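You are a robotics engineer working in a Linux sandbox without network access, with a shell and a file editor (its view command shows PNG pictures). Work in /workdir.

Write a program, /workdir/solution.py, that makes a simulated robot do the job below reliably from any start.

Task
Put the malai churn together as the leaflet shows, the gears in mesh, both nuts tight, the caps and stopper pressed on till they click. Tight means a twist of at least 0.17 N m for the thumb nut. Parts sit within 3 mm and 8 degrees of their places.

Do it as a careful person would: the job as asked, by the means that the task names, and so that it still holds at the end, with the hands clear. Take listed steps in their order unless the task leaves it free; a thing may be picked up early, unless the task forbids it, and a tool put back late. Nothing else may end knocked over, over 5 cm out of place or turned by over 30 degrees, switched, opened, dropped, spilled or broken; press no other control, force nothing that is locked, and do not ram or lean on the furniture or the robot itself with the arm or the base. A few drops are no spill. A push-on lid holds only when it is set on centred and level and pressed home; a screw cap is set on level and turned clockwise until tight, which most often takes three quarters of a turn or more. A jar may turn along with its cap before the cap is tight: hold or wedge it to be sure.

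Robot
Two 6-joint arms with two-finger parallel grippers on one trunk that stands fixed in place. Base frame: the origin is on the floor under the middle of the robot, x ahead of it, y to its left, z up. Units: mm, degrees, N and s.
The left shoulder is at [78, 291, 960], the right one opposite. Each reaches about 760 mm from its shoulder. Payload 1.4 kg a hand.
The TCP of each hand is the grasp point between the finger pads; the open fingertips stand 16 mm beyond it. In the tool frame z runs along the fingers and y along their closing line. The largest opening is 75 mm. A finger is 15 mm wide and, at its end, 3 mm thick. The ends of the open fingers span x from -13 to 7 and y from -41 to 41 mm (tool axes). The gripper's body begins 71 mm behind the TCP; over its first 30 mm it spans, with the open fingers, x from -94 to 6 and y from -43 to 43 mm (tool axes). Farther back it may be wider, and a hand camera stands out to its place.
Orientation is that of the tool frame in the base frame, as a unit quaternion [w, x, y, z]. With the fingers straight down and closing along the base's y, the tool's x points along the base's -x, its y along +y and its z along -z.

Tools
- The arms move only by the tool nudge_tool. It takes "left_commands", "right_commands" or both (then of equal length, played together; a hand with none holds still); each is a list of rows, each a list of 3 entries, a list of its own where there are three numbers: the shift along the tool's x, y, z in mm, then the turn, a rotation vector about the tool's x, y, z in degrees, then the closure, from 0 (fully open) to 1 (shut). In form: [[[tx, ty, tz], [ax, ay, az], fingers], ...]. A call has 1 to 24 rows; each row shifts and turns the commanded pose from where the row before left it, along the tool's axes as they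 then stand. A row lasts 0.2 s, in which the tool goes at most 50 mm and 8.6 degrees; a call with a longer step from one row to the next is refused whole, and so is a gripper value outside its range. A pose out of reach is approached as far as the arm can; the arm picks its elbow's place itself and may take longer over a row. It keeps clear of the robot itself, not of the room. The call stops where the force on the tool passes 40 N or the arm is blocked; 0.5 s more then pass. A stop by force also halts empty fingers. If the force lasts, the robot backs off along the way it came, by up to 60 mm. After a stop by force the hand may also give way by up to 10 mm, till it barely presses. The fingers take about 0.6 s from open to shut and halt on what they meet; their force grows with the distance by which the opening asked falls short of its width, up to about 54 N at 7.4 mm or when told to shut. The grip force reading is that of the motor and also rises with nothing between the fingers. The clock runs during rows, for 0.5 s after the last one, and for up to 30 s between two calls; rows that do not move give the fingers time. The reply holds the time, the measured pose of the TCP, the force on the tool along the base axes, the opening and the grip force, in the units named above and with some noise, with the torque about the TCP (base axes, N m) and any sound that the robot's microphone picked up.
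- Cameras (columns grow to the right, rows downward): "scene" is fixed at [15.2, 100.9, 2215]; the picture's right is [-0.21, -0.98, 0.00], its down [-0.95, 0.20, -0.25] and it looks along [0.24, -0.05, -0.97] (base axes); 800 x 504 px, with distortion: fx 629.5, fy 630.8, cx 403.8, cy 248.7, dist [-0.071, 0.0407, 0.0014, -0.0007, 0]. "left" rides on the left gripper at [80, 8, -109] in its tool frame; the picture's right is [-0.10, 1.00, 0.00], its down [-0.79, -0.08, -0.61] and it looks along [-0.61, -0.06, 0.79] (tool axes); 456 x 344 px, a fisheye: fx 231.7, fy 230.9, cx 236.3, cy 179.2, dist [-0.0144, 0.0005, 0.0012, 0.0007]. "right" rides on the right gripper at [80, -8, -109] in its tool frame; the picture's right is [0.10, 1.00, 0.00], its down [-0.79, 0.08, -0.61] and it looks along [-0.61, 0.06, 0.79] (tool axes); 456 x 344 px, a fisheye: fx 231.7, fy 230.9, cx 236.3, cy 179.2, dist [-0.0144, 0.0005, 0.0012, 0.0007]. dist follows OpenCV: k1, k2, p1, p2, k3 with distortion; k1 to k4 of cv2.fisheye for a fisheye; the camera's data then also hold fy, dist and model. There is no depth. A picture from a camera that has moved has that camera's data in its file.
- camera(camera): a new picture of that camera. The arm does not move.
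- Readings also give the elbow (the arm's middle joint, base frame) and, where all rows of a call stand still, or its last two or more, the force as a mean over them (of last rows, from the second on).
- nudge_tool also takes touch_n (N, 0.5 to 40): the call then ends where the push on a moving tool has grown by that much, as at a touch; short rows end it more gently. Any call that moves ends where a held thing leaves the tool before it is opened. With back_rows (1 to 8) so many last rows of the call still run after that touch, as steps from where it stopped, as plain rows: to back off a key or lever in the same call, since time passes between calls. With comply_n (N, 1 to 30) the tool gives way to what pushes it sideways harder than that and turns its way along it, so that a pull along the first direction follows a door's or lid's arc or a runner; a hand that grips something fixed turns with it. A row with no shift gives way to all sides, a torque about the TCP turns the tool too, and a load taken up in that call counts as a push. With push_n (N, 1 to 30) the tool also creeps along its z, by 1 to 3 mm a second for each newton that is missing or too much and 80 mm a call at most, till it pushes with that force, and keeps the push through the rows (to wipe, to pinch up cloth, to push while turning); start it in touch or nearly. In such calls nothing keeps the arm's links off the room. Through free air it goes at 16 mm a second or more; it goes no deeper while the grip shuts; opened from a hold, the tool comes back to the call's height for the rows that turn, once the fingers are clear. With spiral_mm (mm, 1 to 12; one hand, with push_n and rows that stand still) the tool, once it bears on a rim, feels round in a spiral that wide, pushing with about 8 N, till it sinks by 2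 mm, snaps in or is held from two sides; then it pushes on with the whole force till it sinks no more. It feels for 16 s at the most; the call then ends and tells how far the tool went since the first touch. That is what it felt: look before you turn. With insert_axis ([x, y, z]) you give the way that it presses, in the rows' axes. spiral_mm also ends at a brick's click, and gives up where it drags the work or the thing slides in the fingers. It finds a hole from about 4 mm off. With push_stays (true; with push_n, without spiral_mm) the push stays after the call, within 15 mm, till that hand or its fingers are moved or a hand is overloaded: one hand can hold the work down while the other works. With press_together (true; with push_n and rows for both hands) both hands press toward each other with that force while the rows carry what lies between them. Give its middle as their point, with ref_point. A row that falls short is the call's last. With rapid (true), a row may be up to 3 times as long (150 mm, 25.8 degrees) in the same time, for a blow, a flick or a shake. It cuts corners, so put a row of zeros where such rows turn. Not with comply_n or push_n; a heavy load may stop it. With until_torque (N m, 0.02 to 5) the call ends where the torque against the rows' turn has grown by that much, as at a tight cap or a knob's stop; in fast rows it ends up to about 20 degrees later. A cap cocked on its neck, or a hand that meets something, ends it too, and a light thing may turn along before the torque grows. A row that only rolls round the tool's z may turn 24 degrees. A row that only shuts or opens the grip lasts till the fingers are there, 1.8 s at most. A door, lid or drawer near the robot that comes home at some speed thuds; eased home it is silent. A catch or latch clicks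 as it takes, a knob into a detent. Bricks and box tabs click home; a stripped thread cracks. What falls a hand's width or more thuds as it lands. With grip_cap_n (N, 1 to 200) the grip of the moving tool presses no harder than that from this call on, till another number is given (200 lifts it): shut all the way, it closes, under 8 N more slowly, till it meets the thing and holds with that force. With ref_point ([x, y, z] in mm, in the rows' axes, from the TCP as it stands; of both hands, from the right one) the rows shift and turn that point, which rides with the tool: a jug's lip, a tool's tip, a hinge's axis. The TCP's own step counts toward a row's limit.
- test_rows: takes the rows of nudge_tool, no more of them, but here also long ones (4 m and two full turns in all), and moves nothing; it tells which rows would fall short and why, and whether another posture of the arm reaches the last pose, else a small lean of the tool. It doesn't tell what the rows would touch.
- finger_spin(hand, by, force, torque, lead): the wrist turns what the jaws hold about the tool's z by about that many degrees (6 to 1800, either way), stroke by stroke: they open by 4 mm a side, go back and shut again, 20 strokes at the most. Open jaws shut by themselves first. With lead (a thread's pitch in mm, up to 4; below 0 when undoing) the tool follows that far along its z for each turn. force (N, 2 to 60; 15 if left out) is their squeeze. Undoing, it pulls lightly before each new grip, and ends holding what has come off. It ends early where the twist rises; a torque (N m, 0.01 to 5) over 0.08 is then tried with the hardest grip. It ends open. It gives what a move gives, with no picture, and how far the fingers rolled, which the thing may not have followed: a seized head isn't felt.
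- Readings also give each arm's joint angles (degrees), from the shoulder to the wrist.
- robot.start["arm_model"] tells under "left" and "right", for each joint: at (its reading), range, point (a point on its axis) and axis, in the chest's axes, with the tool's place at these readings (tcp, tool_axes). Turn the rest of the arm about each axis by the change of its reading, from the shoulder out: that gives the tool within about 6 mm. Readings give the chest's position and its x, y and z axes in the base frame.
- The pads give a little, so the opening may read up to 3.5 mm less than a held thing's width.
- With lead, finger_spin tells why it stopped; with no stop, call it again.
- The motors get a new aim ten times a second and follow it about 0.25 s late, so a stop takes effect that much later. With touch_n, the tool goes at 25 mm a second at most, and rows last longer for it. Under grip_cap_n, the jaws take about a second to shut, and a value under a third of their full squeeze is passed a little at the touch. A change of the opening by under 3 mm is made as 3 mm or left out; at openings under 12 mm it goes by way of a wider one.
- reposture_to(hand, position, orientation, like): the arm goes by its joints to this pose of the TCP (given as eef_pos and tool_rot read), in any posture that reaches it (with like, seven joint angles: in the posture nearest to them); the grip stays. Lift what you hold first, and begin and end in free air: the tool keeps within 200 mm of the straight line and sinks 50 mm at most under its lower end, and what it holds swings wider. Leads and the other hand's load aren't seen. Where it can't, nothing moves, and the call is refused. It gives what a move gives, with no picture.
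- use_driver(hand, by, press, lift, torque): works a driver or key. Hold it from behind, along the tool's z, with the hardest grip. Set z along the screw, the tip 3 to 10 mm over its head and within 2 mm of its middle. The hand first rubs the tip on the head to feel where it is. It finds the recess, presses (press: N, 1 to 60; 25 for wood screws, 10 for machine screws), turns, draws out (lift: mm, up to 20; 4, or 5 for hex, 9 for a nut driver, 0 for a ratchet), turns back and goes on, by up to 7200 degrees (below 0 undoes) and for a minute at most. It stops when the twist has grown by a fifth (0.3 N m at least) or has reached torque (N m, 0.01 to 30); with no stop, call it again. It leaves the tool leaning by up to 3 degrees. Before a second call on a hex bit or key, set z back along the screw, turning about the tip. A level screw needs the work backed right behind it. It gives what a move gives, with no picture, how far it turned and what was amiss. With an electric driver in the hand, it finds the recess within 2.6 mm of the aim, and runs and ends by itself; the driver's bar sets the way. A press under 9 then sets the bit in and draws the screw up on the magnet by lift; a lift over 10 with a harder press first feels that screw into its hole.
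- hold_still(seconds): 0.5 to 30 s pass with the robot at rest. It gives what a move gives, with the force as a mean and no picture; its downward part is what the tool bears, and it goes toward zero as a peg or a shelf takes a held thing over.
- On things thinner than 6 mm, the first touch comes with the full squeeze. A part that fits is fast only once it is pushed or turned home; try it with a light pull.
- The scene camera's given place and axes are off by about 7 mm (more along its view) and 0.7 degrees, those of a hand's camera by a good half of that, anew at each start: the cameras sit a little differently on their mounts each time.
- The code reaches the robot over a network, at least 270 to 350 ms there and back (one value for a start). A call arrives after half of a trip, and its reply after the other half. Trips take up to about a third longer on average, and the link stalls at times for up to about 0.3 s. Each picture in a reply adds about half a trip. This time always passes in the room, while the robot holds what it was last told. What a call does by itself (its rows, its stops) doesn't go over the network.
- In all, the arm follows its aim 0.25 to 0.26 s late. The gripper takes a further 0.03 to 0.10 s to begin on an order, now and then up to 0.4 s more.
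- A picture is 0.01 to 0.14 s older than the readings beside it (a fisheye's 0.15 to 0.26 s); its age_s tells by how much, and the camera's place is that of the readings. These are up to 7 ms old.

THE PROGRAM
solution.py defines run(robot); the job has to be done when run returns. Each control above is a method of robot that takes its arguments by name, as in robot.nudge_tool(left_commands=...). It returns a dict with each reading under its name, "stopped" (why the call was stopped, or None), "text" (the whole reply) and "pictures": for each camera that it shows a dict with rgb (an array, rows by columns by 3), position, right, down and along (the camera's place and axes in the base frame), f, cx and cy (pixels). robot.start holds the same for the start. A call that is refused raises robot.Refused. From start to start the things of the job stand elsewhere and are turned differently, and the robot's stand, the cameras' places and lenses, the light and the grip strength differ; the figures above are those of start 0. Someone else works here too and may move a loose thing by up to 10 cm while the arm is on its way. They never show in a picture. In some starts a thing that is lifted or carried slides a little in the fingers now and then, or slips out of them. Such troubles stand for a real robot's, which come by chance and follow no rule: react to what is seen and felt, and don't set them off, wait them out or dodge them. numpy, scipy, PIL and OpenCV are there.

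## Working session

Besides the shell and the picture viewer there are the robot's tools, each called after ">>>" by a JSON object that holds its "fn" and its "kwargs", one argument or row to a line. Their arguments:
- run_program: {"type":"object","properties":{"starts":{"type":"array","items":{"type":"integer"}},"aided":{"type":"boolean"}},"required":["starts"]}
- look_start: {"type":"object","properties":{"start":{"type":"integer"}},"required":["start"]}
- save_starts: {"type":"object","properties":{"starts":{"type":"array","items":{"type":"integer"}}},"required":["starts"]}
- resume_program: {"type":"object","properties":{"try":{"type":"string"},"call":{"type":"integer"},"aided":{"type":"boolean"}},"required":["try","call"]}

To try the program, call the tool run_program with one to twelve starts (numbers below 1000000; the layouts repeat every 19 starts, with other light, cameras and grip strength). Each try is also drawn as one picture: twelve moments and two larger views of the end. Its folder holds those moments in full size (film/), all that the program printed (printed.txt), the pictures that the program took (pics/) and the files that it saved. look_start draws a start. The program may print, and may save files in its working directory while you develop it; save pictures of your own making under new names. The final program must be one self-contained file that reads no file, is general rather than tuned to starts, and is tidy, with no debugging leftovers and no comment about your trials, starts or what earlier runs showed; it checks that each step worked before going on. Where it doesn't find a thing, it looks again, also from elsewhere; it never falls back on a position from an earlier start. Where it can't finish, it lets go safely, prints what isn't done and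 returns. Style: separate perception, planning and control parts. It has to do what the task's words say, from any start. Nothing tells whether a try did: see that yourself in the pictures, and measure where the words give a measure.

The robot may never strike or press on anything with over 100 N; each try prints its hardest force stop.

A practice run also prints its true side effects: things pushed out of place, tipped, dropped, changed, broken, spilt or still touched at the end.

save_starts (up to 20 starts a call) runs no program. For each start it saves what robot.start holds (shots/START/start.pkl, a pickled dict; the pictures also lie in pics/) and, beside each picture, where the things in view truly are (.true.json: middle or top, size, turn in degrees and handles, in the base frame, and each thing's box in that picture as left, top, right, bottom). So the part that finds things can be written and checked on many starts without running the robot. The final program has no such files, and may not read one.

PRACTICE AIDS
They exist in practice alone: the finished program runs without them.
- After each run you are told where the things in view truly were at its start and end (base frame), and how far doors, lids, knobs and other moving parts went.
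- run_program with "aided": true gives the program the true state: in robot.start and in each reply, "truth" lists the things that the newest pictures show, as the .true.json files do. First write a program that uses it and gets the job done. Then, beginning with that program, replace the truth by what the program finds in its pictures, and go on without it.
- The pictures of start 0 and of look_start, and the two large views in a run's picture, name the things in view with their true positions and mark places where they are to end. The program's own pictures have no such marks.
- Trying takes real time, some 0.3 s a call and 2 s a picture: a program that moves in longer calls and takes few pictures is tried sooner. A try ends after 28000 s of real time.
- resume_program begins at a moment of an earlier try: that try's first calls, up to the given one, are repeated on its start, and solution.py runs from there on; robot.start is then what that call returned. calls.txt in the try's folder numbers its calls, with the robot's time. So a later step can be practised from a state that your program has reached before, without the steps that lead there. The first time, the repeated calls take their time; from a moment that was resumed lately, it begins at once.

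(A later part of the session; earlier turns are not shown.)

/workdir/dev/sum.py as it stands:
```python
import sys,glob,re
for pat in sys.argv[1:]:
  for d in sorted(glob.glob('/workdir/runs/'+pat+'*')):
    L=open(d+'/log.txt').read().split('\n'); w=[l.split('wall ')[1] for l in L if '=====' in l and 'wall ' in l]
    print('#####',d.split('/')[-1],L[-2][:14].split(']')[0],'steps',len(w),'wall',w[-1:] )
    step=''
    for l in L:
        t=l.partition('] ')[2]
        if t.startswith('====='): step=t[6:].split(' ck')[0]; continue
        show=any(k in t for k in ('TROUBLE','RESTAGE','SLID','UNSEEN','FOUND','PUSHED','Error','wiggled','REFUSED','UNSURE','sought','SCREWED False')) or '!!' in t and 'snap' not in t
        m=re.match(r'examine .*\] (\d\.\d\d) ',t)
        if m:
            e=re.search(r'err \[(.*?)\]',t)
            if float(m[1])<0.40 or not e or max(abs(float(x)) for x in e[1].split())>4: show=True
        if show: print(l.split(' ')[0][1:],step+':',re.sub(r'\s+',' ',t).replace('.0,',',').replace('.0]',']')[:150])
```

>>> {"fn": "run_program", "kwargs": {
  "starts": [17,12,27,28,21,42,24,30,32,33,35,36],
  "aided": true
}}

```text
start 17: the program ran to its end; ended at 1951 s after 939 calls; force stops 0; side effects: none; picture: runs/028_start17/film.png
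truly, at the start (base frame, mm): churn pot middle [251.0, 104.0, 792.0], turned -125.0 degrees; churn spindle middle [243.0, 377.0, 810.0], turned -80.0 degrees; churn paddle middle [188.0, 441.0, 759.0], turned 28.0 degrees; churn paddle middle [233.0, 560.0, 759.0], turned 126.0 degrees; paddle spacer middle [323.0, 348.0, 754.0], turned -94.0 degrees; churn lid middle [388.0, 530.0, 769.0], turned -166.0 degrees; brass bush middle [298.0, -166.0, 757.0], turned 61.0 degrees; small gear middle [331.0, -107.0, 759.0], turned -142.0 degrees; thrust ring middle [245.0, -77.0, 752.0], turned -72.0 degrees; crank gear middle [411.0, -132.0, 771.0], turned -139.0 degrees; axle cap middle [418.0, -215.0, 757.0], turned -91.0 degrees; spindle cap middle [167.0, -162.0, 747.0], turned -100.0 degrees; filler stopper middle [305.0, -216.0, 758.0], turned -95.0 degrees; thumb nut middle [257.0, -145.0, 757.0], turned -107.0 degrees; thumb nut middle [456.0, -250.0, 757.0], turned 39.0 degrees; gear board middle [340.0, -153.0, 745.0], turned -95.0 degrees
truly, at the end (base frame, mm): churn pot middle [289.0, 50.0, 792.0], turned -51.0 degrees; churn spindle middle [290.0, 49.0, 806.0], turned -115.0 degrees; churn lid middle [289.0, 49.0, 844.0], turned 129.0 degrees; brass bush middle [289.0, 49.0, 832.0], turned 36.0 degrees; small gear middle [290.0, 49.0, 848.0], turned 126.0 degrees; thrust ring middle [255.0, 22.0, 838.0], turned -109.0 degrees; crank gear middle [255.0, 21.0, 861.0], turned 130.0 degrees; axle cap middle [418.0, -215.0, 757.0], turned -91.0 degrees; spindle cap middle [167.0, -162.0, 747.0], turned -100.0 degrees; filler stopper middle [318.0, 71.0, 833.0], turned -73.0 degrees; thumb nut middle [335.0, -7.0, 838.0], turned -142.0 degrees; thumb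 nut middle [244.0, 107.0, 838.0], turned 70.0 degrees; paddle board middle [320.0, 461.0, 754.0], turned -80.0 degrees; gear board middle [340.0, -153.0, 745.0], turned -95.0 degrees
Not fitted: spindle cap, axle cap
ENOUGH 939

start 12: the program ran to its end; ended at 1904 s after 981 calls; force stops 0; side effects: none; picture: runs/028_start12/film.png
truly, at the start (base frame, mm): churn pot middle [363.0, 14.0, 792.0], turned -145.0 degrees; churn spindle middle [249.0, 200.0, 810.0], turned -92.0 degrees; churn paddle middle [211.0, 266.0, 759.0], turned -144.0 degrees; churn paddle middle [302.0, 308.0, 759.0], turned -92.0 degrees; paddle spacer middle [269.0, 415.0, 744.0], turned 89.0 degrees; churn lid middle [493.0, 318.0, 767.0], turned -134.0 degrees; brass bush middle [397.0, -363.0, 757.0], turned -119.0 degrees; small gear middle [455.0, -311.0, 759.0], turned 29.0 degrees; thrust ring middle [213.0, -369.0, 742.0], turned -158.0 degrees; crank gear middle [490.0, -229.0, 771.0], turned 30.0 degrees; axle cap middle [399.0, -307.0, 757.0], turned 101.0 degrees; spindle cap middle [235.0, -281.0, 757.0], turned 116.0 degrees; filler stopper middle [344.0, -286.0, 758.0], turned 66.0 degrees; thumb nut middle [278.0, -312.0, 757.0], turned 175.0 degrees; thumb nut middle [493.0, -369.0, 757.0], turned -46.0 degrees; gear board middle [366.0, -303.0, 745.0], turned -91.0 degrees
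truly, at the end (base frame, mm): churn pot middle [281.0, -28.0, 792.0], turned -96.0 degrees; churn spindle middle [281.0, -28.0, 806.0], turned -159.0 degrees; churn lid middle [280.0, -29.0, 844.0], turned 84.0 degrees; brass bush middle [280.0, -28.0, 832.0], turned -58.0 degrees; small gear middle [281.0, -28.0, 848.0], turned 81.0 degrees; crank gear middle [236.0, -24.0, 861.0], turned 83.0 degrees; axle cap middle [236.0, -24.0, 861.0], turned 122.0 degrees; spindle cap middle [281.0, -28.0, 865.0], turned 94.0 degrees; filler stopper middle [316.0, -33.0, 833.0], turned 106.0 degrees; thumb nut middle [288.0, 44.0, 838.0], turned -117.0 degrees; thumb nut middle [273.0, -101.0, 838.0], turned -19.0 degrees; gear board middle [366.0, -303.0, 745.0], turned -91.0 degrees; paddle board middle [341.0, 267.0, 754.0], turned -92.0 degrees
The churn is put together.

start 27: the program ran to its end; ended at 1997 s after 1014 calls; force stops 0; side effects: none; picture: runs/028_start27/film.png
truly, at the start (base frame, mm): churn pot middle [393.0, 57.0, 792.0], turned 23.0 degrees; churn spindle middle [315.0, 278.0, 810.0], turned -102.0 degrees; churn paddle middle [282.0, 313.0, 759.0], turned 77.0 degrees; churn paddle middle [386.0, 376.0, 759.0], turned -102.0 degrees; paddle spacer middle [620.0, 115.0, 744.0], turned 124.0 degrees; churn lid middle [529.0, 327.0, 769.0], turned -171.0 degrees; brass bush middle [261.0, -318.0, 751.0], turned 88.0 degrees; small gear middle [357.0, -302.0, 759.0], turned -98.0 degrees; thrust ring middle [363.0, -180.0, 752.0], turned 161.0 degrees; crank gear middle [457.0, -244.0, 771.0], turned -161.0 degrees; axle cap middle [386.0, -355.0, 757.0], turned 141.0 degrees; spindle cap middle [523.0, -206.0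, 757.0], turned 92.0 degrees; filler stopper middle [561.0, -304.0, 752.0], turned 60.0 degrees; thumb nut middle [275.0, -244.0, 757.0], turned 162.0 degrees; thumb nut middle [534.0, -243.0, 757.0], turned -180.0 degrees; gear board middle [410.0, -272.0, 745.0], turned -88.0 degrees
truly, at the end (base frame, mm): churn pot middle [311.0, 0.0, 792.0], turned -53.0 degrees; churn spindle middle [312.0, 1.0, 806.0], turned -115.0 degrees; churn lid middle [311.0, 0.0, 844.0], turned 127.0 degrees; brass bush middle [311.0, 0.0, 832.0], turned -45.0 degrees; small gear middle [312.0, 1.0, 848.0], turned -58.0 degrees; thrust ring middle [276.0, -26.0, 838.0], turned -178.0 degrees; crank gear middle [276.0, -27.0, 861.0], turned 127.0 degrees; axle cap middle [276.0, -26.0, 861.0], turned -167.0 degrees; spindle cap middle [312.0, 1.0, 865.0], turned 95.0 degrees; filler stopper middle [340.0, 22.0, 833.0], turned 128.0 degrees; thumb nut middle [268.0, 59.0, 838.0], turned 166.0 degrees; thumb nut middle [355.0, -58.0, 838.0], turned 142.0 degrees; gear board middle [410.0, -272.0, 745.0], turned -88.0 degrees; paddle board middle [417.0, 329.0, 754.0], turned -102.0 degrees
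The churn is put together.

start 28: the program ran to its end; ended at 1890 s after 983 calls; force stops 0; side effects: none; picture: runs/028_start28/film.png
truly, at the start (base frame, mm): churn pot middle [431.0, 4.0, 792.0], turned 35.0 degrees; churn spindle middle [390.0, 237.0, 810.0], turned -87.0 degrees; churn paddle middle [331.0, 175.0, 749.0], turned 108.0 degrees; churn paddle middle [447.0, 223.0, 759.0], turned 121.0 degrees; paddle spacer middle [308.0, 386.0, 744.0], turned 20.0 degrees; churn lid middle [621.0, 363.0, 768.0], turned 132.0 degrees; brass bush middle [570.0, -274.0, 757.0], turned -39.0 degrees; small gear middle [473.0, -194.0, 759.0], turned -69.0 degrees; thrust ring middle [435.0, -354.0, 752.0], turned 169.0 degrees; crank gear middle [590.0, -173.0, 771.0], turned 147.0 degrees; axle cap middle [313.0, -163.0, 749.0], turned 92.0 degrees; spindle cap middle [312.0, -222.0, 747.0], turned -50.0 degrees; filler stopper middle [420.0, -244.0, 758.0], turned -102.0 degrees; thumb nut middle [359.0, -350.0, 757.0], turned 0.0 degrees; thumb nut middle [437.0, -306.0, 757.0], turned -142.0 degrees; gear board middle [467.0, -260.0, 745.0], turned -90.0 degrees
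truly, at the end (base frame, mm): churn pot middle [353.0, -11.0, 792.0], turned -59.0 degrees; churn spindle middle [353.0, -11.0, 806.0], turned -116.0 degrees; churn lid middle [352.0, -11.0, 844.0], turned 122.0 degrees; brass bush middle [353.0, -11.0, 832.0], turned -6.0 degrees; small gear middle [353.0, -11.0, 848.0], turned 7.0 degrees; thrust ring middle [315.0, -34.0, 838.0], turned -145.0 degrees; crank gear middle [315.0, -34.0, 861.0], turned 122.0 degrees; axle cap middle [315.0, -34.0, 861.0], turned -5.0 degrees; spindle cap middle [353.0, -11.0, 865.0], turned 4.0 degrees; filler stopper middle [383.0, 8.0, 833.0], turned -88.0 degrees; thumb nut middle [391.0, -73.0, 838.0], turned 16.0 degrees; thumb nut middle [315.0, 52.0, 838.0], turned -107.0 degrees; gear board middle [467.0, -260.0, 745.0], turned -90.0 degrees; paddle board middle [476.0, 312.0, 754.0], turned -87.0 degrees
The churn is put together.

start 21: the program ran to its end; ended at 2055 s after 1044 calls; force stops 0; side effects: none; picture: runs/028_start21/film.png
truly, at the start (base frame, mm): churn pot middle [310.0, 119.0, 792.0], turned 151.0 degrees; churn spindle middle [278.0, 287.0, 810.0], turned -86.0 degrees; churn paddle middle [216.0, 385.0, 758.0], turned -13.0 degrees; churn paddle middle [427.0, 275.0, 759.0], turned 173.0 degrees; paddle spacer middle [219.0, 444.0, 754.0], turned 66.0 degrees; churn lid middle [513.0, 422.0, 767.0], turned 58.0 degrees; brass bush middle [344.0, -254.0, 757.0], turned -35.0 degrees; small gear middle [216.0, -140.0, 754.0], turned 50.0 degrees; thrust ring middle [509.0, -127.0, 750.0], turned 179.0 degrees; crank gear middle [412.0, -156.0, 771.0], turned 46.0 degrees; axle cap middle [316.0, -147.0, 757.0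], turned 103.0 degrees; spindle cap middle [531.0, -262.0, 747.0], turned 85.0 degrees; filler stopper middle [271.0, -270.0, 758.0], turned 66.0 degrees; thumb nut middle [502.0, -225.0, 757.0], turned -1.0 degrees; thumb nut middle [459.0, -293.0, 757.0], turned 103.0 degrees; gear board middle [367.0, -210.0, 745.0], turned -90.0 degrees
truly, at the end (base frame, mm): churn pot middle [320.0, -9.0, 792.0], turned 139.0 degrees; churn spindle middle [320.0, -9.0, 806.0], turned -107.0 degrees; churn lid middle [319.0, -9.0, 844.0], turned -41.0 degrees; brass bush middle [319.0, -8.0, 832.0], turned -16.0 degrees; small gear middle [320.0, -8.0, 848.0], turned 72.0 degrees; crank gear middle [348.0, 25.0, 861.0], turned -41.0 degrees; axle cap middle [348.0, 24.0, 861.0], turned 123.0 degrees; spindle cap middle [320.0, -9.0, 865.0], turned 103.0 degrees; filler stopper middle [296.0, -36.0, 833.0], turned 68.0 degrees; thumb nut middle [265.0, 39.0, 838.0], turned 11.0 degrees; thumb nut middle [375.0, -56.0, 838.0], turned 104.0 degrees; paddle board middle [363.0, 363.0, 754.0], turned -86.0 degrees; gear board middle [367.0, -210.0, 745.0], turned -90.0 degrees
The churn is put together.

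start 42: the program ran to its end; ended at 1871 s after 983 calls; force stops 0; side effects: none; picture: runs/028_start42/film.png
truly, at the start (base frame, mm): churn pot middle [396.0, 43.0, 792.0], turned -43.0 degrees; churn spindle middle [337.0, 266.0, 810.0], turned -90.0 degrees; churn paddle middle [262.0, 431.0, 751.0], turned 116.0 degrees; churn paddle middle [347.0, 431.0, 759.0], turned 88.0 degrees; paddle spacer middle [421.0, 455.0, 754.0], turned 98.0 degrees; churn lid middle [494.0, 337.0, 769.0], turned -90.0 degrees; brass bush middle [405.0, -334.0, 757.0], turned 164.0 degrees; small gear middle [410.0, -198.0, 759.0], turned 94.0 degrees; thrust ring middle [474.0, -279.0, 752.0], turned 29.0 degrees; crank gear middle [549.0, -226.0, 771.0], turned -113.0 degrees; axle cap middle [263.0, -317.0, 747.0], turned -82.0 degrees; spindle cap middle [382.0, -257.0, 757.0], turned -89.0 degrees; filler stopper middle [322.0, -334.0, 758.0], turned -152.0 degrees; thumb nut middle [313.0, -215.0, 757.0], turned 119.0 degrees; thumb nut middle [419.0, -290.0, 757.0], turned -160.0 degrees; paddle board middle [426.0, 337.0, 754.0], turned -90.0 degrees
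truly, at the end (base frame, mm): churn pot middle [314.0, 4.0, 792.0], turned -45.0 degrees; churn spindle middle [315.0, 3.0, 806.0], turned -110.0 degrees; churn lid middle [314.0, 3.0, 844.0], turned 135.0 degrees; brass bush middle [314.0, 3.0, 832.0], turned -158.0 degrees; small gear middle [315.0, 3.0, 848.0], turned 130.0 degrees; thrust ring middle [283.0, -28.0, 838.0], turned 76.0 degrees; crank gear middle [283.0, -28.0, 861.0], turned 135.0 degrees; axle cap middle [283.0, -28.0, 861.0], turned -79.0 degrees; spindle cap middle [314.0, 3.0, 865.0], turned -60.0 degrees; filler stopper middle [339.0, 28.0, 833.0], turned -106.0 degrees; thumb nut middle [262.0, 55.0, 838.0], turned 145.0 degrees; thumb nut middle [366.0, -48.0, 838.0], turned -127.0 degrees; paddle board middle [426.0, 337.0, 754.0], turned -90.0 degrees; gear board middle [422.0, -243.0, 745.0], turned -89.0 degrees
The churn is put together.

start 24: the program ran to its end; ended at 5069 s after 2303 calls; force stops 0; side effects: none; picture: runs/028_start24/film.png
truly, at the start (base frame, mm): churn pot middle [430.0, 27.0, 792.0], turned 164.0 degrees; churn spindle middle [346.0, 256.0, 810.0], turned -88.0 degrees; churn paddle middle [320.0, 395.0, 759.0], turned 85.0 degrees; churn paddle middle [547.0, 405.0, 759.0], turned -143.0 degrees; paddle spacer middle [259.0, 240.0, 744.0], turned -162.0 degrees; churn lid middle [528.0, 243.0, 769.0], turned 92.0 degrees; brass bush middle [257.0, -195.0, 751.0], turned -84.0 degrees; small gear middle [258.0, -293.0, 755.0], turned 67.0 degrees; thrust ring middle [436.0, -252.0, 752.0], turned -113.0 degrees; crank gear middle [468.0, -204.0, 771.0], turned 168.0 degrees; axle cap middle [365.0, -222.0, 757.0],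 turned -72.0 degrees; spindle cap middle [308.0, -215.0, 757.0], turned -140.0 degrees; filler stopper middle [312.0, -316.0, 758.0], turned -13.0 degrees; thumb nut middle [445.0, -332.0, 757.0], turned -75.0 degrees; thumb nut middle [559.0, -315.0, 752.0], turned -91.0 degrees; gear board middle [408.0, -243.0, 745.0], turned -92.0 degrees
truly, at the end (base frame, mm): churn pot middle [317.0, -5.0, 792.0], turned 139.0 degrees; churn spindle middle [317.0, -4.0, 806.0], turned -108.0 degrees; churn lid middle [317.0, -5.0, 844.0], turned -41.0 degrees; brass bush middle [317.0, -5.0, 832.0], turned -86.0 degrees; small gear middle [259.0, -294.0, 755.0], turned 68.0 degrees; thrust ring middle [346.0, 28.0, 838.0], turned -98.0 degrees; crank gear middle [468.0, -204.0, 771.0], turned 168.0 degrees; axle cap middle [365.0, -222.0, 757.0], turned -72.0 degrees; spindle cap middle [308.0, -215.0, 757.0], turned -140.0 degrees; filler stopper middle [294.0, -33.0, 833.0], turned 34.0 degrees; thumb nut middle [262.0, 44.0, 838.0], turned -22.0 degrees; thumb nut middle [559.0, -315.0, 752.0], turned -91.0 degrees; paddle board middle [434.0, 329.0, 754.0], turned -88.0 degrees; gear board middle [408.0, -243.0, 745.0], turned -92.0 degrees
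Not fitted: nut, crank, gear, spindle cap, axle cap
ENOUGH 2303

start 30: the program ran to its end; ended at 2211 s after 1108 calls; force stops 1, the hardest at 40 N; side effects: none; picture: runs/028_start30/film.png
truly, at the start (base frame, mm): churn pot middle [479.0, 50.0, 792.0], turned 143.0 degrees; churn spindle middle [439.0, 337.0, 810.0], turned -83.0 degrees; churn paddle middle [369.0, 268.0, 751.0], turned 62.0 degrees; churn paddle middle [446.0, 476.0, 759.0], turned 152.0 degrees; paddle spacer middle [616.0, 334.0, 754.0], turned -153.0 degrees; churn lid middle [606.0, 448.0, 769.0], turned -172.0 degrees; brass bush middle [506.0, -133.0, 757.0], turned 21.0 degrees; small gear middle [431.0, -230.0, 759.0], turned -69.0 degrees; thrust ring middle [417.0, -205.0, 752.0], turned -91.0 degrees; crank gear middle [588.0, -163.0, 771.0], turned -91.0 degrees; axle cap middle [648.0, -209.0, 757.0], turned 45.0 degrees; spindle cap middle [510.0, -208.0, 757.0], turned 7.0 degrees; filler stopper middle [398.0, -153.0, 758.0], turned -176.0 degrees; thumb nut middle [633.0, -297.0, 757.0], turned -59.0 degrees; thumb nut middle [462.0, -289.0, 757.0], turned 2.0 degrees; paddle board middle [520.0, 417.0, 754.0], turned -83.0 degrees
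truly, at the end (base frame, mm): churn pot middle [402.0, -10.0, 792.0], turned 139.0 degrees; churn spindle middle [402.0, -10.0, 806.0], turned -104.0 degrees; churn lid middle [402.0, -11.0, 844.0], turned 139.0 degrees; brass bush middle [402.0, -10.0, 832.0], turned 39.0 degrees; small gear middle [402.0, -10.0, 848.0], turned -101.0 degrees; thrust ring middle [374.0, -44.0, 838.0], turned -9.0 degrees; crank gear middle [373.0, -44.0, 861.0], turned 138.0 degrees; axle cap middle [373.0, -44.0, 861.0], turned 81.0 degrees; spindle cap middle [402.0, -10.0, 865.0], turned 35.0 degrees; filler stopper middle [426.0, 16.0, 833.0], turned -170.0 degrees; thumb nut middle [457.0, -58.0, 838.0], turned -49.0 degrees; thumb nut middle [347.0, 38.0, 838.0], turned 39.0 degrees; paddle board middle [520.0, 417.0, 754.0], turned -83.0 degrees; gear board middle [517.0, -217.0, 745.0], turned -91.0 degrees
The churn is put together.

start 32: the program ran to its end; ended at 2341 s after 1196 calls; force stops 0; side effects: none; picture: runs/028_start32/film.png
truly, at the start (base frame, mm): churn pot middle [490.0, 30.0, 792.0], turned -22.0 degrees; churn spindle middle [398.0, 278.0, 810.0], turned -98.0 degrees; churn paddle middle [390.0, 436.0, 759.0], turned 40.0 degrees; churn paddle middle [460.0, 354.0, 759.0], turned -98.0 degrees; paddle spacer middle [497.0, 231.0, 754.0], turned -30.0 degrees; churn lid middle [581.0, 430.0, 769.0], turned -103.0 degrees; brass bush middle [541.0, -198.0, 757.0], turned -61.0 degrees; small gear middle [459.0, -326.0, 759.0], turned 176.0 degrees; thrust ring middle [474.0, -239.0, 752.0], turned -123.0 degrees; crank gear middle [635.0, -190.0, 771.0], turned -63.0 degrees; axle cap middle [377.0, -277.0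, 747.0], turned -111.0 degrees; spindle cap middle [472.0, -192.0, 757.0], turned -91.0 degrees; filler stopper middle [561.0, -272.0, 758.0], turned 171.0 degrees; thumb nut middle [408.0, -232.0, 757.0], turned -14.0 degrees; thumb nut middle [658.0, -330.0, 757.0], turned 34.0 degrees; gear board middle [541.0, -245.0, 745.0], turned -87.0 degrees
truly, at the end (base frame, mm): churn pot middle [400.0, -12.0, 792.0], turned -52.0 degrees; churn spindle middle [399.0, -12.0, 806.0], turned -109.0 degrees; churn lid middle [399.0, -12.0, 844.0], turned 128.0 degrees; brass bush middle [399.0, -12.0, 832.0], turned -39.0 degrees; small gear middle [399.0, -12.0, 848.0], turned 131.0 degrees; thrust ring middle [365.0, -40.0, 838.0], turned -88.0 degrees; crank gear middle [365.0, -40.0, 861.0], turned 128.0 degrees; axle cap middle [365.0, -40.0, 861.0], turned -167.0 degrees; spindle cap middle [399.0, -12.0, 865.0], turned -67.0 degrees; filler stopper middle [428.0, 10.0, 833.0], turned -149.0 degrees; thumb nut middle [355.0, 45.0, 838.0], turned -3.0 degrees; thumb nut middle [445.0, -70.0, 838.0], turned 57.0 degrees; paddle board middle [496.0, 335.0, 754.0], turned -98.0 degrees; gear board middle [541.0, -245.0, 745.0], turned -87.0 degrees
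The churn is put together.

start 33: the program ran to its end; ended at 1934 s after 1005 calls; force stops 0; side effects: none; picture: runs/028_start33/film.png
truly, at the start (base frame, mm): churn pot middle [463.0, 108.0, 792.0], turned -148.0 degrees; churn spindle middle [397.0, 322.0, 810.0], turned -87.0 degrees; churn paddle middle [335.0, 429.0, 758.0], turned 137.0 degrees; churn paddle middle [357.0, 269.0, 759.0], turned -2.0 degrees; paddle spacer middle [512.0, 286.0, 754.0], turned -54.0 degrees; churn lid middle [610.0, 431.0, 769.0], turned 6.0 degrees; brass bush middle [423.0, -179.0, 757.0], turned -15.0 degrees; small gear middle [542.0, -262.0, 759.0], turned -14.0 degrees; thrust ring middle [452.0, -303.0, 752.0], turned 111.0 degrees; crank gear middle [318.0, -188.0, 768.0], turned 5.0 degrees; axle cap middle [573.0, -137.0, 757.0], turned 151.0 degrees; spindle cap middle [527.0, -130.0, 757.0], turned -68.0 degrees; filler stopper middle [467.0, -193.0, 758.0], turned 59.0 degrees; thumb nut middle [432.0, -247.0, 757.0], turned -177.0 degrees; thumb nut middle [588.0, -216.0, 757.0], turned -54.0 degrees; gear board middle [469.0, -216.0, 745.0], turned -94.0 degrees
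truly, at the end (base frame, mm): churn pot middle [358.0, 3.0, 792.0], turned 136.0 degrees; churn spindle middle [358.0, 3.0, 806.0], turned -108.0 degrees; churn lid middle [358.0, 3.0, 844.0], turned -44.0 degrees; brass bush middle [357.0, 3.0, 832.0], turned 24.0 degrees; small gear middle [358.0, 3.0, 848.0], turned -46.0 degrees; thrust ring middle [388.0, 35.0, 838.0], turned 158.0 degrees; crank gear middle [389.0, 35.0, 861.0], turned -45.0 degrees; axle cap middle [388.0, 35.0, 861.0], turned -178.0 degrees; spindle cap middle [358.0, 3.0, 865.0], turned -37.0 degrees; filler stopper middle [332.0, -23.0, 833.0], turned 91.0 degrees; thumb nut middle [306.0, 54.0, 838.0], turned -140.0 degrees; thumb nut middle [410.0, -48.0, 838.0], turned -41.0 degrees; paddle board middle [483.0, 398.0, 754.0], turned -87.0 degrees; gear board middle [469.0, -216.0, 745.0], turned -94.0 degrees
The churn is put together.

start 35: the program ran to its end; ended at 1926 s after 983 calls; force stops 0; side effects: none; picture: runs/028_start35/film.png
truly, at the start (base frame, mm): churn pot middle [474.0, 25.0, 792.0], turned 17.0 degrees; churn spindle middle [377.0, 250.0, 810.0], turned -90.0 degrees; churn paddle middle [510.0, 174.0, 756.0], turned -108.0 degrees; churn paddle middle [329.0, 307.0, 759.0], turned -18.0 degrees; paddle spacer middle [344.0, 464.0, 744.0], turned 44.0 degrees; churn lid middle [548.0, 401.0, 769.0], turned -103.0 degrees; brass bush middle [447.0, -234.0, 757.0], turned -116.0 degrees; small gear middle [600.0, -204.0, 759.0], turned 65.0 degrees; thrust ring middle [532.0, -227.0, 752.0], turned -134.0 degrees; crank gear middle [309.0, -294.0, 767.0], turned -168.0 degrees; axle cap middle [554.0, -308.0, 757.0], turned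 31.0 degrees; spindle cap middle [449.0, -316.0, 757.0], turned 81.0 degrees; filler stopper middle [495.0, -286.0, 758.0], turned -137.0 degrees; thumb nut middle [401.0, -304.0, 757.0], turned 67.0 degrees; thumb nut middle [593.0, -267.0, 757.0], turned -107.0 degrees; gear board middle [469.0, -295.0, 745.0], turned -90.0 degrees
truly, at the end (base frame, mm): churn pot middle [356.0, 3.0, 792.0], turned -35.0 degrees; churn spindle middle [356.0, 3.0, 806.0], turned -97.0 degrees; churn lid middle [356.0, 3.0, 844.0], turned 145.0 degrees; brass bush middle [356.0, 3.0, 832.0], turned -88.0 degrees; small gear middle [356.0, 3.0, 848.0], turned 83.0 degrees; thrust ring middle [330.0, -33.0, 838.0], turned -109.0 degrees; crank gear middle [330.0, -34.0, 861.0], turned 143.0 degrees; axle cap middle [330.0, -33.0, 861.0], turned 66.0 degrees; spindle cap middle [356.0, 3.0, 865.0], turned 135.0 degrees; filler stopper middle [376.0, 32.0, 833.0], turned -53.0 degrees; thumb nut middle [296.0, 45.0, 838.0], turned 109.0 degrees; thumb nut middle [416.0, -40.0, 838.0], turned -93.0 degrees; paddle board middle [467.0, 320.0, 754.0], turned -90.0 degrees; gear board middle [469.0, -295.0, 745.0], turned -90.0 degrees
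The churn is put together.

start 36: the program ran to its end; ended at 2356 s after 1123 calls; force stops 0; side effects: none; picture: runs/028_start36/film.png
truly, at the start (base frame, mm): churn pot middle [251.0, 104.0, 792.0], turned -125.0 degrees; churn spindle middle [243.0, 377.0, 810.0], turned -80.0 degrees; churn paddle middle [188.0, 441.0, 759.0], turned 28.0 degrees; churn paddle middle [233.0, 560.0, 759.0], turned 126.0 degrees; paddle spacer middle [323.0, 348.0, 754.0], turned -94.0 degrees; churn lid middle [388.0, 530.0, 769.0], turned -166.0 degrees; brass bush middle [298.0, -166.0, 757.0], turned 61.0 degrees; small gear middle [331.0, -107.0, 759.0], turned -142.0 degrees; thrust ring middle [245.0, -77.0, 752.0], turned -72.0 degrees; crank gear middle [411.0, -132.0, 771.0], turned -139.0 degrees; axle cap middle [418.0, -215.0, 757.0], turned -91.0 degrees; spindle cap middle [167.0, -162.0, 747.0], turned -100.0 degrees; filler stopper middle [305.0, -216.0, 758.0], turned -95.0 degrees; thumb nut middle [257.0, -145.0, 757.0], turned -107.0 degrees; thumb nut middle [456.0, -250.0, 757.0], turned 39.0 degrees; gear board middle [340.0, -153.0, 745.0], turned -95.0 degrees
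truly, at the end (base frame, mm): churn pot middle [286.0, 49.0, 792.0], turned -53.0 degrees; churn spindle middle [286.0, 49.0, 806.0], turned -120.0 degrees; churn lid middle [285.0, 48.0, 844.0], turned 127.0 degrees; brass bush middle [285.0, 48.0, 832.0], turned 123.0 degrees; small gear middle [286.0, 48.0, 848.0], turned -118.0 degrees; thrust ring middle [250.0, 22.0, 838.0], turned -99.0 degrees; crank gear middle [250.0, 22.0, 861.0], turned 123.0 degrees; axle cap middle [418.0, -215.0, 757.0], turned -91.0 degrees; spindle cap middle [167.0, -162.0, 747.0], turned -100.0 degrees; filler stopper middle [314.0, 70.0, 833.0], turned -73.0 degrees; thumb nut middle [330.0, -10.0, 838.0], turned 145.0 degrees; thumb nut middle [242.0, 107.0, 838.0], turned 0.0 degrees; paddle board middle [320.0, 461.0, 754.0], turned -80.0 degrees; gear board middle [340.0, -153.0, 745.0], turned -95.0 degrees
Not fitted: spindle cap, axle cap
ENOUGH 1123
```

```bash
cd /workdir; cp -r src tmp/src_028; python3 dev/sum.py 028 | grep -v "pot sought" | grep -i "start\|TROUBLE\|UNSEEN\|SLID\|UNSURE\|EXCEPTION\|!!\|dragging" | cut -c1-150
```

```text
##### 028_start12 [980 89s steps 14 wall ['2399']
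408 ring: RESTAGE by dragging ring -0.5756242133083505 [ -0. -110. 0.] lean 15
##### 028_start17 [938 182s steps 13 wall ['2386']
381 ring:  SLID 0.32 0.66 [-0.39 0.02 -0.43 0.23 -0.13 -0. ]
406 bush: TROUBLE the bush is not where it was ck_406 rss 281
934 spindle cap: TROUBLE the right arm fell short: out of reach ck_934 rss 298
936 spindle cap: TROUBLE the right arm fell short: out of reach ck_936 rss 298
938 spindle cap: TROUBLE the right arm fell short: out of reach ck_938 rss 298
##### 028_start21 [1043 95s steps 14 wall ['2563']
973 spindle cap:  SLID 0.22 0.61 [ 0.22 0.52 4.28 6.99 -3.99 0.03]
##### 028_start24 [2302 373s steps 10 wall ['1828']
##### 028_start27 [1013 84s steps 14 wall ['2430']
348 lid:  POT UNSEEN 0.21
##### 028_start28 [982 82s steps 14 wall ['2265']
##### 028_start30 [1107 87s steps 14 wall ['2588']
165 spindle:  !! stopped in row 4 (left hand): the force on the tool passed its limit at 40 N (the readings are from after the stop); the commanded po
166 spindle: TROUBLE the left arm fell short: stopped in row 4 (left hand): the force on the tool passed its limit at 40 N (the readings are from afte
##### 028_start32 [1195 93s steps 14 wall ['2790']
249 spacer: PLACED spacer UNSURE TRUE [410, -4, 793] yaw -138 tilt 3 err [ 0.1 -1.4 0.5]
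363 lid:  SLID 0.23 0.47 [ 2.06 0.33 3.45 -1.03 -7.33 1.09]
##### 028_start33 [1004 79s steps 14 wall ['2486']
##### 028_start35 [982 84s steps 14 wall ['2345']
249 spacer: PLACED spacer UNSURE TRUE [358, 3, 792] yaw -139 tilt 0 err [-1.6 -0.1 1. ]
450 stopper: TROUBLE the stopper is not where it was ck_450 rss 283
##### 028_start36 [1122 224s steps 13 wall ['2732']
486 bush: TROUBLE there is no way to take the bush to its place ck_486 rss 343
574 nut: TROUBLE the nut is not where it was ck_574 rss 343
825 nut: TROUBLE the nut is not where it was ck_825 rss 344
841 nut: TROUBLE the nut is not where it was ck_841 rss 359
857 nut: TROUBLE the nut is not where it was ck_857 rss 360
872 nut: TROUBLE the nut is not where it was ck_872 rss 360
1114 spindle cap: TROUBLE the right arm fell short: out of reach ck_1114 rss 360
1120 spindle cap: TROUBLE the right arm fell short: out of reach ck_1120 rss 360
1122 spindle cap: TROUBLE the right arm fell short: out of reach ck_1122 rss 360
##### 028_start42 [982 78s steps 14 wall ['2301']
369 lid:  POT UNSEEN 0.17
372 lid:  POT UNSEEN 0.18
576 nut:  POT UNSEEN 0.24
585 nut:  POT UNSEEN 0.24
595 nut:  POT UNSEEN 0.23
615 nut:  POT UNSEEN 0.24
628 nut:  POT UNSEEN 0.24
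```

```bash
cd /workdir; cat dev/seg.sh; echo; dev/seg.sh 028_start17 870 940 "xxxx" | cut -c1-220 | head -60; echo ------; dev/seg.sh 028_start24 720 1000 "trim|xxxx" | cut -c1-200 | head -50
```

```text
#!/bin/sh
# seg.sh run from to [egrep -v pattern]
awk -v a=$2 -v b=$3 '{n=substr($1,2)+0} n>=a && n<=b {$2=""; print}' /workdir/runs/$1/log.txt | grep -Ev "${4:-trim}" | sed 's/\.0,/,/g; s/\.0\]/]/g; s/  */ /g; s/^\[//' | cut -c1-170

872 pot 0.55 [-1.04 0.08 -0.03 0.2 0.56 -0.29] [287.69 49.68 739.7 ]
872 lid [-0.08 0.11 85.51 0.05 0.03 -0.07]
872 spindle yaw -149.8 top [0. 0.] [0. 0.] t 0 err [-2.6 -0.9 -0.1]
872 SCREWED True TRUE [335, -7, 838] yaw -142 tilt 0 err [-1.7 -1. 0.5]
872 ===== crank ck_872 rss 298 wall 2279
872 MOUNT right score 16.6 lean 0
875 confirm crank borne 0.51 alike 0.78 [-0.17 0.7 0.1 -0.13 -0.03 0.01] TRUE [411, -132, 771] yaw -139 tilt 0 err [-0.6 0.4 0.5]
876 at [-0.06 0.22 3.77 0.28 -0.07 -0.05] lean 0 right [ 27. 42. 93. 46. 86. -75.]
879 closed [-0.64 -0.38 2.38 0.08 0.11 -0.01] 13.5 14.8
880 taken 0.51 [ 0.09 -0.12 -0.02 0.01 0.12 -0.01] off grip [-0.02 -0.12 2.59 0.02 0.24 -0.02] TRUE [411, -132, 771] yaw -139 tilt 0 err [-1.2 0.2 0.4]
883 held 0.69 [ 0.23 -0.1 -0.34 0.1 0.13 0.16] TRUE [254, 24, 915] yaw 129 tilt 1 err [-1.4 -1. 1. ]
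883 pot 0.56 [-1.21 0.18 -0.47 0.19 0.96 0.4 ] [286.42 49.64 739.24]
883 lid [-0.18 0.05 85.51 0.04 0.03 0.02]
883 spindle yaw -149.8 top [-0. -0.] [0. 0.] t 0 err [-2.6 -1.1 -0.6]
886 held 0.63 [-0.08 0.01 0.09 0.02 -0.03 0.01] TRUE [255, 21, 888] yaw 129 tilt 1 err [-1.4 -0.1 0.5]
886 pot 0.56 [-0.2 0.16 1.5 0.06 -0.17 0.25] [286.28 49.56 740.75]
886 lid [-0.19 0.02 85.56 0.01 0.02 0.02]
886 spindle yaw -149.8 top [0. 0.] [0. 0.] t 0 err [-2.9 -1.2 0.9]
886 hover gap 3.7 miss [0.95 0.04] turn [ 0.1 -0.24 -0.03]
887 trim [0.95 0.04] [-0.13 0.21 0. ] [ 0.04 0.17 -0.01] [-0.02 0.04 -0.04] [1.64 1.4 1.2 ]
888 trim [0.39 0.51] [-0.13 0. 0. ] [-0.01 -0.07 -0.01] [-0.03 0.01 -0. ] [1.81 1.44 1.2 ]
889 trim [0.38 0.44] [-0.12 0.01 0. ] [-0.06 0.01 0. ] [-0. -0.01 0.02] [1.93 1.44 1.2 ]
890 held 0.61 [ 0.01 -0.04 -0.07 0.06 -0. 0.06] TRUE [256, 20, 888] yaw 129 tilt 1 err [-1.7 0.6 0.4]
890 pot 0.56 [-0.09 0.16 -0.13 0.02 -0.01 0.19] [286.31 49.53 740.67]
890 lid [-0.23 -0.06 85.56 -0.06 -0. -0.03]
890 spindle yaw -149.8 top [0. 0.] [0. 0.] t 0 err [-2.8 -1.2 0.9]
890 hover gap 3.8 miss [0.36 0.2 ] turn [ 0.26 -0.2 0.22]
891 dip to 2.8 of 5.0 [-1.9 -1.8 1.4]
892 dip to 9.5 of 5.0 [-3.2 -2.7 0.4]
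893 lower 15.0 14.0 [ 4.5 6.4 -0.6]
893 DOWN [ 0.45 0.65 -0.99 0.3 0.16 0.16] [ 4.5 6.4 -0.6]
897 pot 0.52 [-0.31 -1.19 -0.31 -0.55 -0.04 -0.61] [286.25 48.26 740.41]
897 lid [-0.11 -0.15 85.48 -0.03 0.05 -0.05]
897 spindle yaw -149.7 top [ 0. -0.] [0. 0.] t 0 err [-2.9 -1.7 0.5]
897 CHECK crank 1 0.60 0.58 [-0.69 0.96] [ 0.33 0.3 -0.96 -0.27 -0.19 0.91] TRUE [255, 21, 861] yaw 130 tilt 0 err [-1.8 -0.4 1.7]
897 PLACED crank TRUE [255, 21, 861] yaw 130 tilt 0 err [-1.8 -0.3 1.5]
897 ===== gear ck_897 rss 298 wall 2333
897 MOUNT right score 15.8 lean 0
898 regained [ 0.05 0.02 0.01 -0.23 0.02 0.09]
901 confirm gear borne 0.57 alike 0.61 [ 0.17 0.35 -0. 0.04 0.05 0.68] TRUE [331, -107, 759] yaw -142 tilt 0 err [-0.9 -0.3 0.5]
902 at [-0.99 -0.37 4.4 0.1 0.2 -0.13] lean 0 right [ 34. 37. 104. 41. 86. -7.]
904 trim [2.34 1.61] [-0.65 -0. -0. ] [-0.99 -0.04 -0.01] [-0.08 0.04 -0.03] [1.99 1.44 1.2 ]
905 trim [-1.47 -0.6 ] [ 0.35 -0.1 -0. ] [0.15 0.01 0.02] [ 0.09 -0.01 0.01] [1.69 1.44 1.2 ]
908 closed [ 0.09 0.47 -0.93 0.18 0.11 0. ] 17.1 18.4
909 taken 0.45 [ 0.07 0.1 0.05 -0.12 0. 0.6 ] off grip [ 0.45 0.05 -0.78 0.09 0.03 0.6 ] TRUE [331, -107, 759] yaw -142 tilt 0 err [-1.3 0. 0.4]
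912 held 0.77 [-0.15 0.05 0.13 -0.06 -0.39 0.05] TRUE [289, 49, 909] yaw 129 tilt 1 err [-2. -1.4 0.8]
912 pot 0.64 [ 0.37 -0.18 -0.12 0.1 -0.17 0.02] [286.89 48.07 740.27]
912 lid [-0.14 -0.12 85.46 -0.04 0.06 -0.05]
912 spindle yaw -150.0 top [0.07 0.58] [0. 0.] t 0 err [-2.5 -1.8 0.4]
915 held 0.76 [ 0.08 -0.06 0.01 0.11 0.29 -0.06] TRUE [290, 49, 881] yaw 129 tilt 1 err [-1.8 -0.6 1.4]
915 pot 0.59 [ 1.04 0.57 0.15 -0.07 -0.28 -0.19] [288.22 48.58 740.38]
915 lid [-0.11 -0.07 85.44 -0.06 0.06 -0.02]
915 spindle yaw -150.9 top [0.13 0.71] [0. 0.] t 0 err [-1.6 -1.1 0.5]
915 hover gap 6.7 miss [1.2 1.95] turn [-0.37 -0.54 -1.19]
916 trim [1.2 1.95] [-0.29 -0.15 1.19] [ 0.03 -0.11 0.97] [-0.01 0.01 -0.04] [1.9 1.44 1.2 ]
917 trim [0.76 1.24] [-0.31 -0.08 -0. ] [-0.15 -0.04 -0.09] [-0.04 0.02 -0.02] [2.15 1.49 1.2 ]
918 trim [0.2 0.78] [-0.16 -0.11 -0. ] [-0.42 -0.15 0.03] [ 0.09 -0.04 0. ] [2.32 1.49 1.2 ]
919 trim [-0.15 -1.43] [0.26 0.25 0. ] [ 0.67 0.21 -0.01] [-0.02 0.01 -0.01] [2.05 1.45 1.2 ]
920 trim [1.19 1.41] [-0.4 -0.01 -0. ] [-0.35 0.01 0. ] [-0.01 -0.01 0.01] [1.75 1.49 1.2 ]
921 held 0.75 [-0.05 0.04 0.11 -0.06 -0.06 -0.04] TRUE [290, 50, 882] yaw 128 tilt 1 err [-0.7 -0. 0.7]
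------
721 regained [ 0.13 0.01 0. -0. 0.02 0.01]
722 pot sought 0.28 0.27 [ 0.02 0.4 -0.2 0.59 0.33 -0.15]
722 pot 0.28 [-0.54 0.38 0.13 0.06 0.03 -0.2 ] [315.96 -1.71 740.41]
722 lid [ 0.08 -0.13 85.45 -0.04 0.02 -179.83]
722 spindle yaw 19.2 top [-0.25 -0.48] [0. 0.] t 0 err [-2.1 3. 0.5]
727 shut [-0.14 0.02 0.07] 23.4 TRUE [262, 43, 841] yaw 41 tilt 0 err [-2.5 1.5 1. ]
728 turned j6 8 drift 2.9 twist 0.11 22.4
729 turned j6 92 drift 5.3 twist 0.12 22.4
732 pot sought 0.28 0.09 [ 6.89 -11.37 0.19 -0.26 -0.23 -6.14]
732 pot 0.28 [ 0.55 -0.92 -0.21 -0.12 -0.1 -0.44] [316.55 -2.53 740.15]
732 lid [ 0.02 -0.17 85.45 -0.04 0.02 -179.79]
732 spindle yaw 18.3 top [-0.16 -0.48] [0. 0.] t 0 err [-1.5 2.4 0.2]
736 shut [-0.28 0.51 0.19] 24.1 TRUE [262, 43, 840] yaw -153 tilt 0 err [-1.9 1.2 1. ]
737 turned j6 8 drift 2.7 twist 0.08 24.1
738 turned j6 93 drift 4.0 twist 0.08 24.1
741 regained [ 0.05 0.03 -0.01 -0.04 -0.12 -0.03]
742 pot sought 0.28 0.28 [ 1.23 0.35 -0.76 -0.18 0.24 1.62]
742 pot 0.28 [ 0.29 0.39 0.08 -0.02 0.1 0.4 ] [316.95 -2.03 740.18]
742 lid [ 0.03 -0.17 85.45 -0.04 0.01 -179.76]
742 spindle yaw 18.6 top [ 0.04 -0.36] [0. 0.] t 0 err [-0.9 3. 0.3]
747 shut [-0.14 0.26 -0.09] 23.1 TRUE [262, 43, 840] yaw 9 tilt 0 err [-1.8 1.2 0.5]
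748 turned j6 -56 drift 0.7 twist 0.08 23.1
749 turned j6 -19 drift 1.3 twist 0.10 23.1
750 turned j6 17 drift 2.1 twist 0.09 22.8
751 turned j6 54 drift 3.0 twist 0.07 22.8
752 turned j6 93 drift 3.1 twist 0.07 22.8
755 pot sought 0.26 0.17 [ 6.03 5.24 -0.19 0.28 -0.03 5.24]
755 pot 0.26 [-0.39 -0.15 0.13 -0.02 0.04 -0.23] [316.66 -2.07 740.26]
755 lid [ -0.02 -0.15 85.45 -0.05 0.02 -179.75]
755 spindle yaw 19.0 top [ 0.16 -0.21] [0. 0.] t 0 err [-1. 3.1 0.4]
759 shut [-0.32 0.39 0.17] 24.4 TRUE [262, 43, 839] yaw 164 tilt 0 err [-2.1 1.2 1.1]
760 turned j6 -56 drift 0.7 twist 0.10 24.4
761 turned j6 -19 drift 1.9 twist 0.09 24.4
762 turned j6 17 drift 3.1 twist 0.10 24.4
763 turned j6 54 drift 3.3 twist 0.06 24.4
764 turned j6 92 drift 0.7 twist 0.24 22.8
767 regained [ 0.1 -0.01 0. 0. 0.1 0.1 ]
768 pot sought 0.27 0.19 [ 6.64 5.67 -0.25 0.27 -0.09 5.8 ]
768 pot 0.27 [-0.38 -0.35 0.19 -0.04 -0.04 -0.59] [316.42 -2.35 740.4 ]
768 lid [ 0.05 -0.18 85.44 -0.06 0.02 -179.72]
768 spindle yaw 19.1 top [0.17 0.03] [0. 0.] t 0 err [-1.4 3.1 0.5]
773 shut [0.79 0.22 0.75] 22.1 TRUE [262, 43, 838] yaw -14 tilt 0 err [-2.2 1.4 1.6]
774 wring 0.10 turned -0.0 felt 0.20 22.1 [-0.25 0.2 -0.28]
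775 wring 0.10 turned 0.2 felt 0.16 22.1 [-0.45 0.28 -0.31]
776 wring 0.15 turned 0.4 felt 0.23 22.1 [-0.48 -0.21 -0.3 ]
777 wring 0.15 turned 1.1 felt 0.27 22.1 [-0.58 -0.2 -0.25]
778 wring 0.20 turned 1.6 felt 0.31 22.1 [-0.43 -0.04 -0.31]
779 wring 0.20 turned 2.6 felt 0.31 22.1 [-0.5 0.01 -0.28]
780 wring 0.25 turned 3.8 felt 0.29 22.1 [-0.38 0.04 -0.23]
781 wring 0.25 turned 5.0 felt 0.30 22.1 [-0.24 0.13 -0.19]
```

```bash
cd /workdir; dev/seg.sh 028_start30 140 185 "xxxx" | cut -c1-260 | head -60; echo; dev/seg.sh 028_start36 800 900 "trim" | cut -c1-200 | head -50
```

```text
141 examine stopper [ 399.46 -148.34] 0.48 ('stopper', 'tilt 0', True, 'TRUE [398, -153, 758] yaw -176 tilt 0 err [-0.6 0.9 -0.1]') [155, 155, 156]
147 examine ring [ 416.73 -204.71] 0.56 ('ring', 'tilt 0', True, 'TRUE [417, -205, 752] yaw -91 tilt 0 err [0.2 0.6 0.1]') [151, 151, 151]
147 ===== spindle ck_147 rss 286 wall 364
147 POT [475.83 49.77 740.02] ('left', array([410., 0., 740.]))
149 regained [ 0.04 0.06 -0.03 -0.04 0.09 0.01]
152 confirm pot borne 0.65 alike 0.33 [ 2.1 -0.06 0.07 -0.11 -0.29 -0.07] TRUE [479, 50, 792] yaw 143 tilt 0 err [-0.5 -0.4 0.2]
153 at [-1.38 -0.32 4.08 0.09 0.09 -0.13] lean 9 left [38. 56. 56. 58. 89. -2.]
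155 trim [ 1.63 -0.74] [-0.4 0.13 -0.02] [-0.37 -0.05 -0.02] [-0. -0.03 -0.02] [1.6 1.6 1.2]
159 closed [ 0.67 0.98 3.45 -0.24 0.11 0.55] 4.8 4.5
160 taken 0.55 [-4.26 -0.38 0.05 0.33 -0.11 3.68] off grip [-2.72 -0.41 3.26 0.34 0.12 3.65] TRUE [482, 49, 792] yaw 140 tilt 0 err [-1.1 -0.7 0.7]
163 held 0.56 [-0.5 -0.59 1.37 0.58 -0.32 0.24] TRUE [415, 4, 814] yaw 139 tilt 2 err [-1.3 0. 0.1]
165 !! stopped in row 4 (left hand): the force on the tool passed its limit at 40 N (the readings are from after the stop); the commanded pose is now the measured one Non
166 regained [-0.16 -0.01 -0.01 -0.02 -0.37 -0.05]
166 TROUBLE the left arm fell short: stopped in row 4 (left hand): the force on the tool passed its limit at 40 N (the readings are from after the stop); the commanded po
170 held 0.45 [-0.45 0.64 -0.53 -0.53 -0.29 0.08] TRUE [454, 43, 796] yaw 139 tilt 5 err [-1.3 0.3 -0.2]
172 put high -4.8 [-31.82 -12.3 0.55 -1.89 5.14 0.36] lean 8 [-7.6 -0.1 4.5]

801 pot 0.48 [ 0.3 -1.05 -0.7 -0.26 0.01 0.11] [284.56 51.31 739.78]
801 lid [-0.25 0.04 85.44 0.01 0.05 0.02]
801 spindle yaw -159.5 top [0.25 0.48] [0. 0.] t 0 err [-2.8 0.2 -0.1]
804 shut [0.76 0.27 0.38] 23.5 TRUE [239, 105, 838] yaw 10 tilt 0 err [-2.8 0.6 1.5]
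805 wring 0.10 turned -0.0 felt 0.26 23.5 [-0.15 0.13 -0.17]
806 wring 0.10 turned 0.1 felt 0.21 23.5 [-0.32 0.16 -0.17]
807 wring 0.15 turned 0.3 felt 0.33 23.5 [ 0.01 0.03 -0.22]
808 wring 0.15 turned 0.7 felt 0.31 23.4 [-0.03 -0.08 -0.22]
809 wring 0.20 turned 1.2 felt 0.31 23.4 [-0.57 -0.14 -0.18]
810 wring 0.20 turned 1.8 felt 0.31 23.4 [-0.11 -0.22 -0.18]
811 wring 0.25 turned 2.6 felt 0.33 23.4 [ 0.04 0.29 -0.25]
812 wring 0.25 turned 3.8 felt 0.35 23.3 [ 0.43 0.33 -0.2 ]
813 wring 0.30 turned 5.3 felt 0.26 23.1 [ 0.68 0.5 -0.34]
814 wring 0.30 turned 7.5 felt 0.23 22.8 [ 0.84 0.44 -0.41]
815 wring 0.35 turned 10.3 felt 0.15 22.3 [ 0.64 1.01 -0.42]
816 wring 0.35 turned 14.4 felt 0.35 22.0 [ 1.1 0.8 -0.52]
817 wring 0.40 turned 16.9 felt 0.40 22.0 [ 1.59 1.28 -0.18]
818 WRUNG 0.38 over 0.11, turned 20, height 0.3
822 pot 0.49 [-1.19 -1.58 0.1 -0.07 0.14 -0.28] [282.19 49.1 739.82]
822 lid [-0.12 -0.02 85.45 -0.02 0.06 0.09]
822 spindle yaw -158.8 top [0.23 0.33] [0. 0.] t 0 err [-3.1 -1.8 -0.1]
822 SCREWED True TRUE [239, 106, 838] yaw 3 tilt 0 err [-2.8 -0.5 1.2]
822 ===== nut ck_822 rss 344 wall 1891
822 MOUNT right score 18.3 lean 0
825 confirm nut borne 0.40 alike 0.16 [-0.1 0.11 0.16 0.01 -0.06 0. ] TRUE [257, -145, 757] yaw -107 tilt 0 err [-2. -0.9 1.1]
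825 TROUBLE the nut is not where it was ck_825 rss 344
828 regained [ 0. 0.02 0.01 0.02 0.01 -0. ]
838 examine nut [ 257.88 -143.17] 0.61 ('nut', 'tilt 0', True, 'TRUE [257, -145, 757] yaw -107 tilt 0 err [-1.9 -0.8 0.9]') [181, 182, 154]
838 MOUNT right score 18.1 lean 0
841 confirm nut borne 0.36 alike 0.14 [ 0.03 0.06 0.17 0.03 -0.06 0. ] TRUE [257, -145, 757] yaw -107 tilt 0 err [-1.9 -0.8 1.1]
841 TROUBLE the nut is not where it was ck_841 rss 359
853 examine nut [ 258.03 -143. ] 0.61 ('nut', 'tilt 0', True, 'TRUE [257, -145, 757] yaw -107 tilt 0 err [-1.9 -0.8 1. ]') [181, 182, 153]
853 MOUNT right score 20.1 lean 0
854 regained [ 0. -0.02 0.06 -0.03 -0. -0. ]
857 confirm nut borne 0.35 alike 0.23 [0.54 0.26 0.09 0.04 0.01 0. ] TRUE [257, -145, 757] yaw -107 tilt 0 err [-1.4 -0.5 1. ]
857 TROUBLE the nut is not where it was ck_857 rss 360
869 examine nut [ 258.42 -142.69] 0.64 ('nut', 'tilt 0', True, 'TRUE [257, -145, 757] yaw -107 tilt 0 err [-1.9 -0.9 0.9]') [181, 181, 155]
869 MOUNT right score 24.0 lean 0
872 confirm nut borne 0.38 alike 0.13 [-0.34 -0.01 0.17 0.02 -0.06 0. ] TRUE [257, -145, 757] yaw -107 tilt 0 err [-2.2 -0.9 1.1]
872 TROUBLE the nut is not where it was ck_872 rss 360
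879 regained [-0.14 -0.04 -0.06 -0.02 -0.14 0.03]
885 examine nut [ 258.28 -143.14] 0.63 ('nut', 'tilt 0', True, 'TRUE [257, -145, 757] yaw -107 tilt 0 err [-1.9 -0.9 0.9]') [182, 182, 154]
885 MOUNT right score 23.3 lean 0
888 confirm nut borne 0.35 alike 0.40 [ 0.06 0.05 0.11 0.02 -0.06 0. ] TRUE [257, -145, 757] yaw -107 tilt 0 err [-1.8 -0.9 1. ]
889 at [-0.56 -0.63 3.61 -0.08 0. 0.08] lean 0 right [ 40. 23. 128. 29. 86. -21.]
894 closed [ 0.56 0.04 2.03 -0.01 -0.22 0.17] 22.9 25.1
895 taken 0.16 [-0.62 0.06 -0.08 -0.02 -0.05 0. ] off grip [ 0.16 0.08 2.25 -0.2 0.22 0.01] TRUE [257, -146, 758] yaw -106 tilt 0 err [-1.3 0.1 -0.2]
898 held 0.54 [-0.11 0.01 0.25 0.02 0.06 -0. ] TRUE [331, -7, 884] yaw 159 tilt 1 err [-1.5 -0.2 0.6]
898 pot 0.65 [ 0.93 1.23 0.18 0.14 -0.37 0.18] [283.29 50.2 739.94]
898 lid [-0.06 -0.02 85.45 -0. 0.04 -0.05]
```

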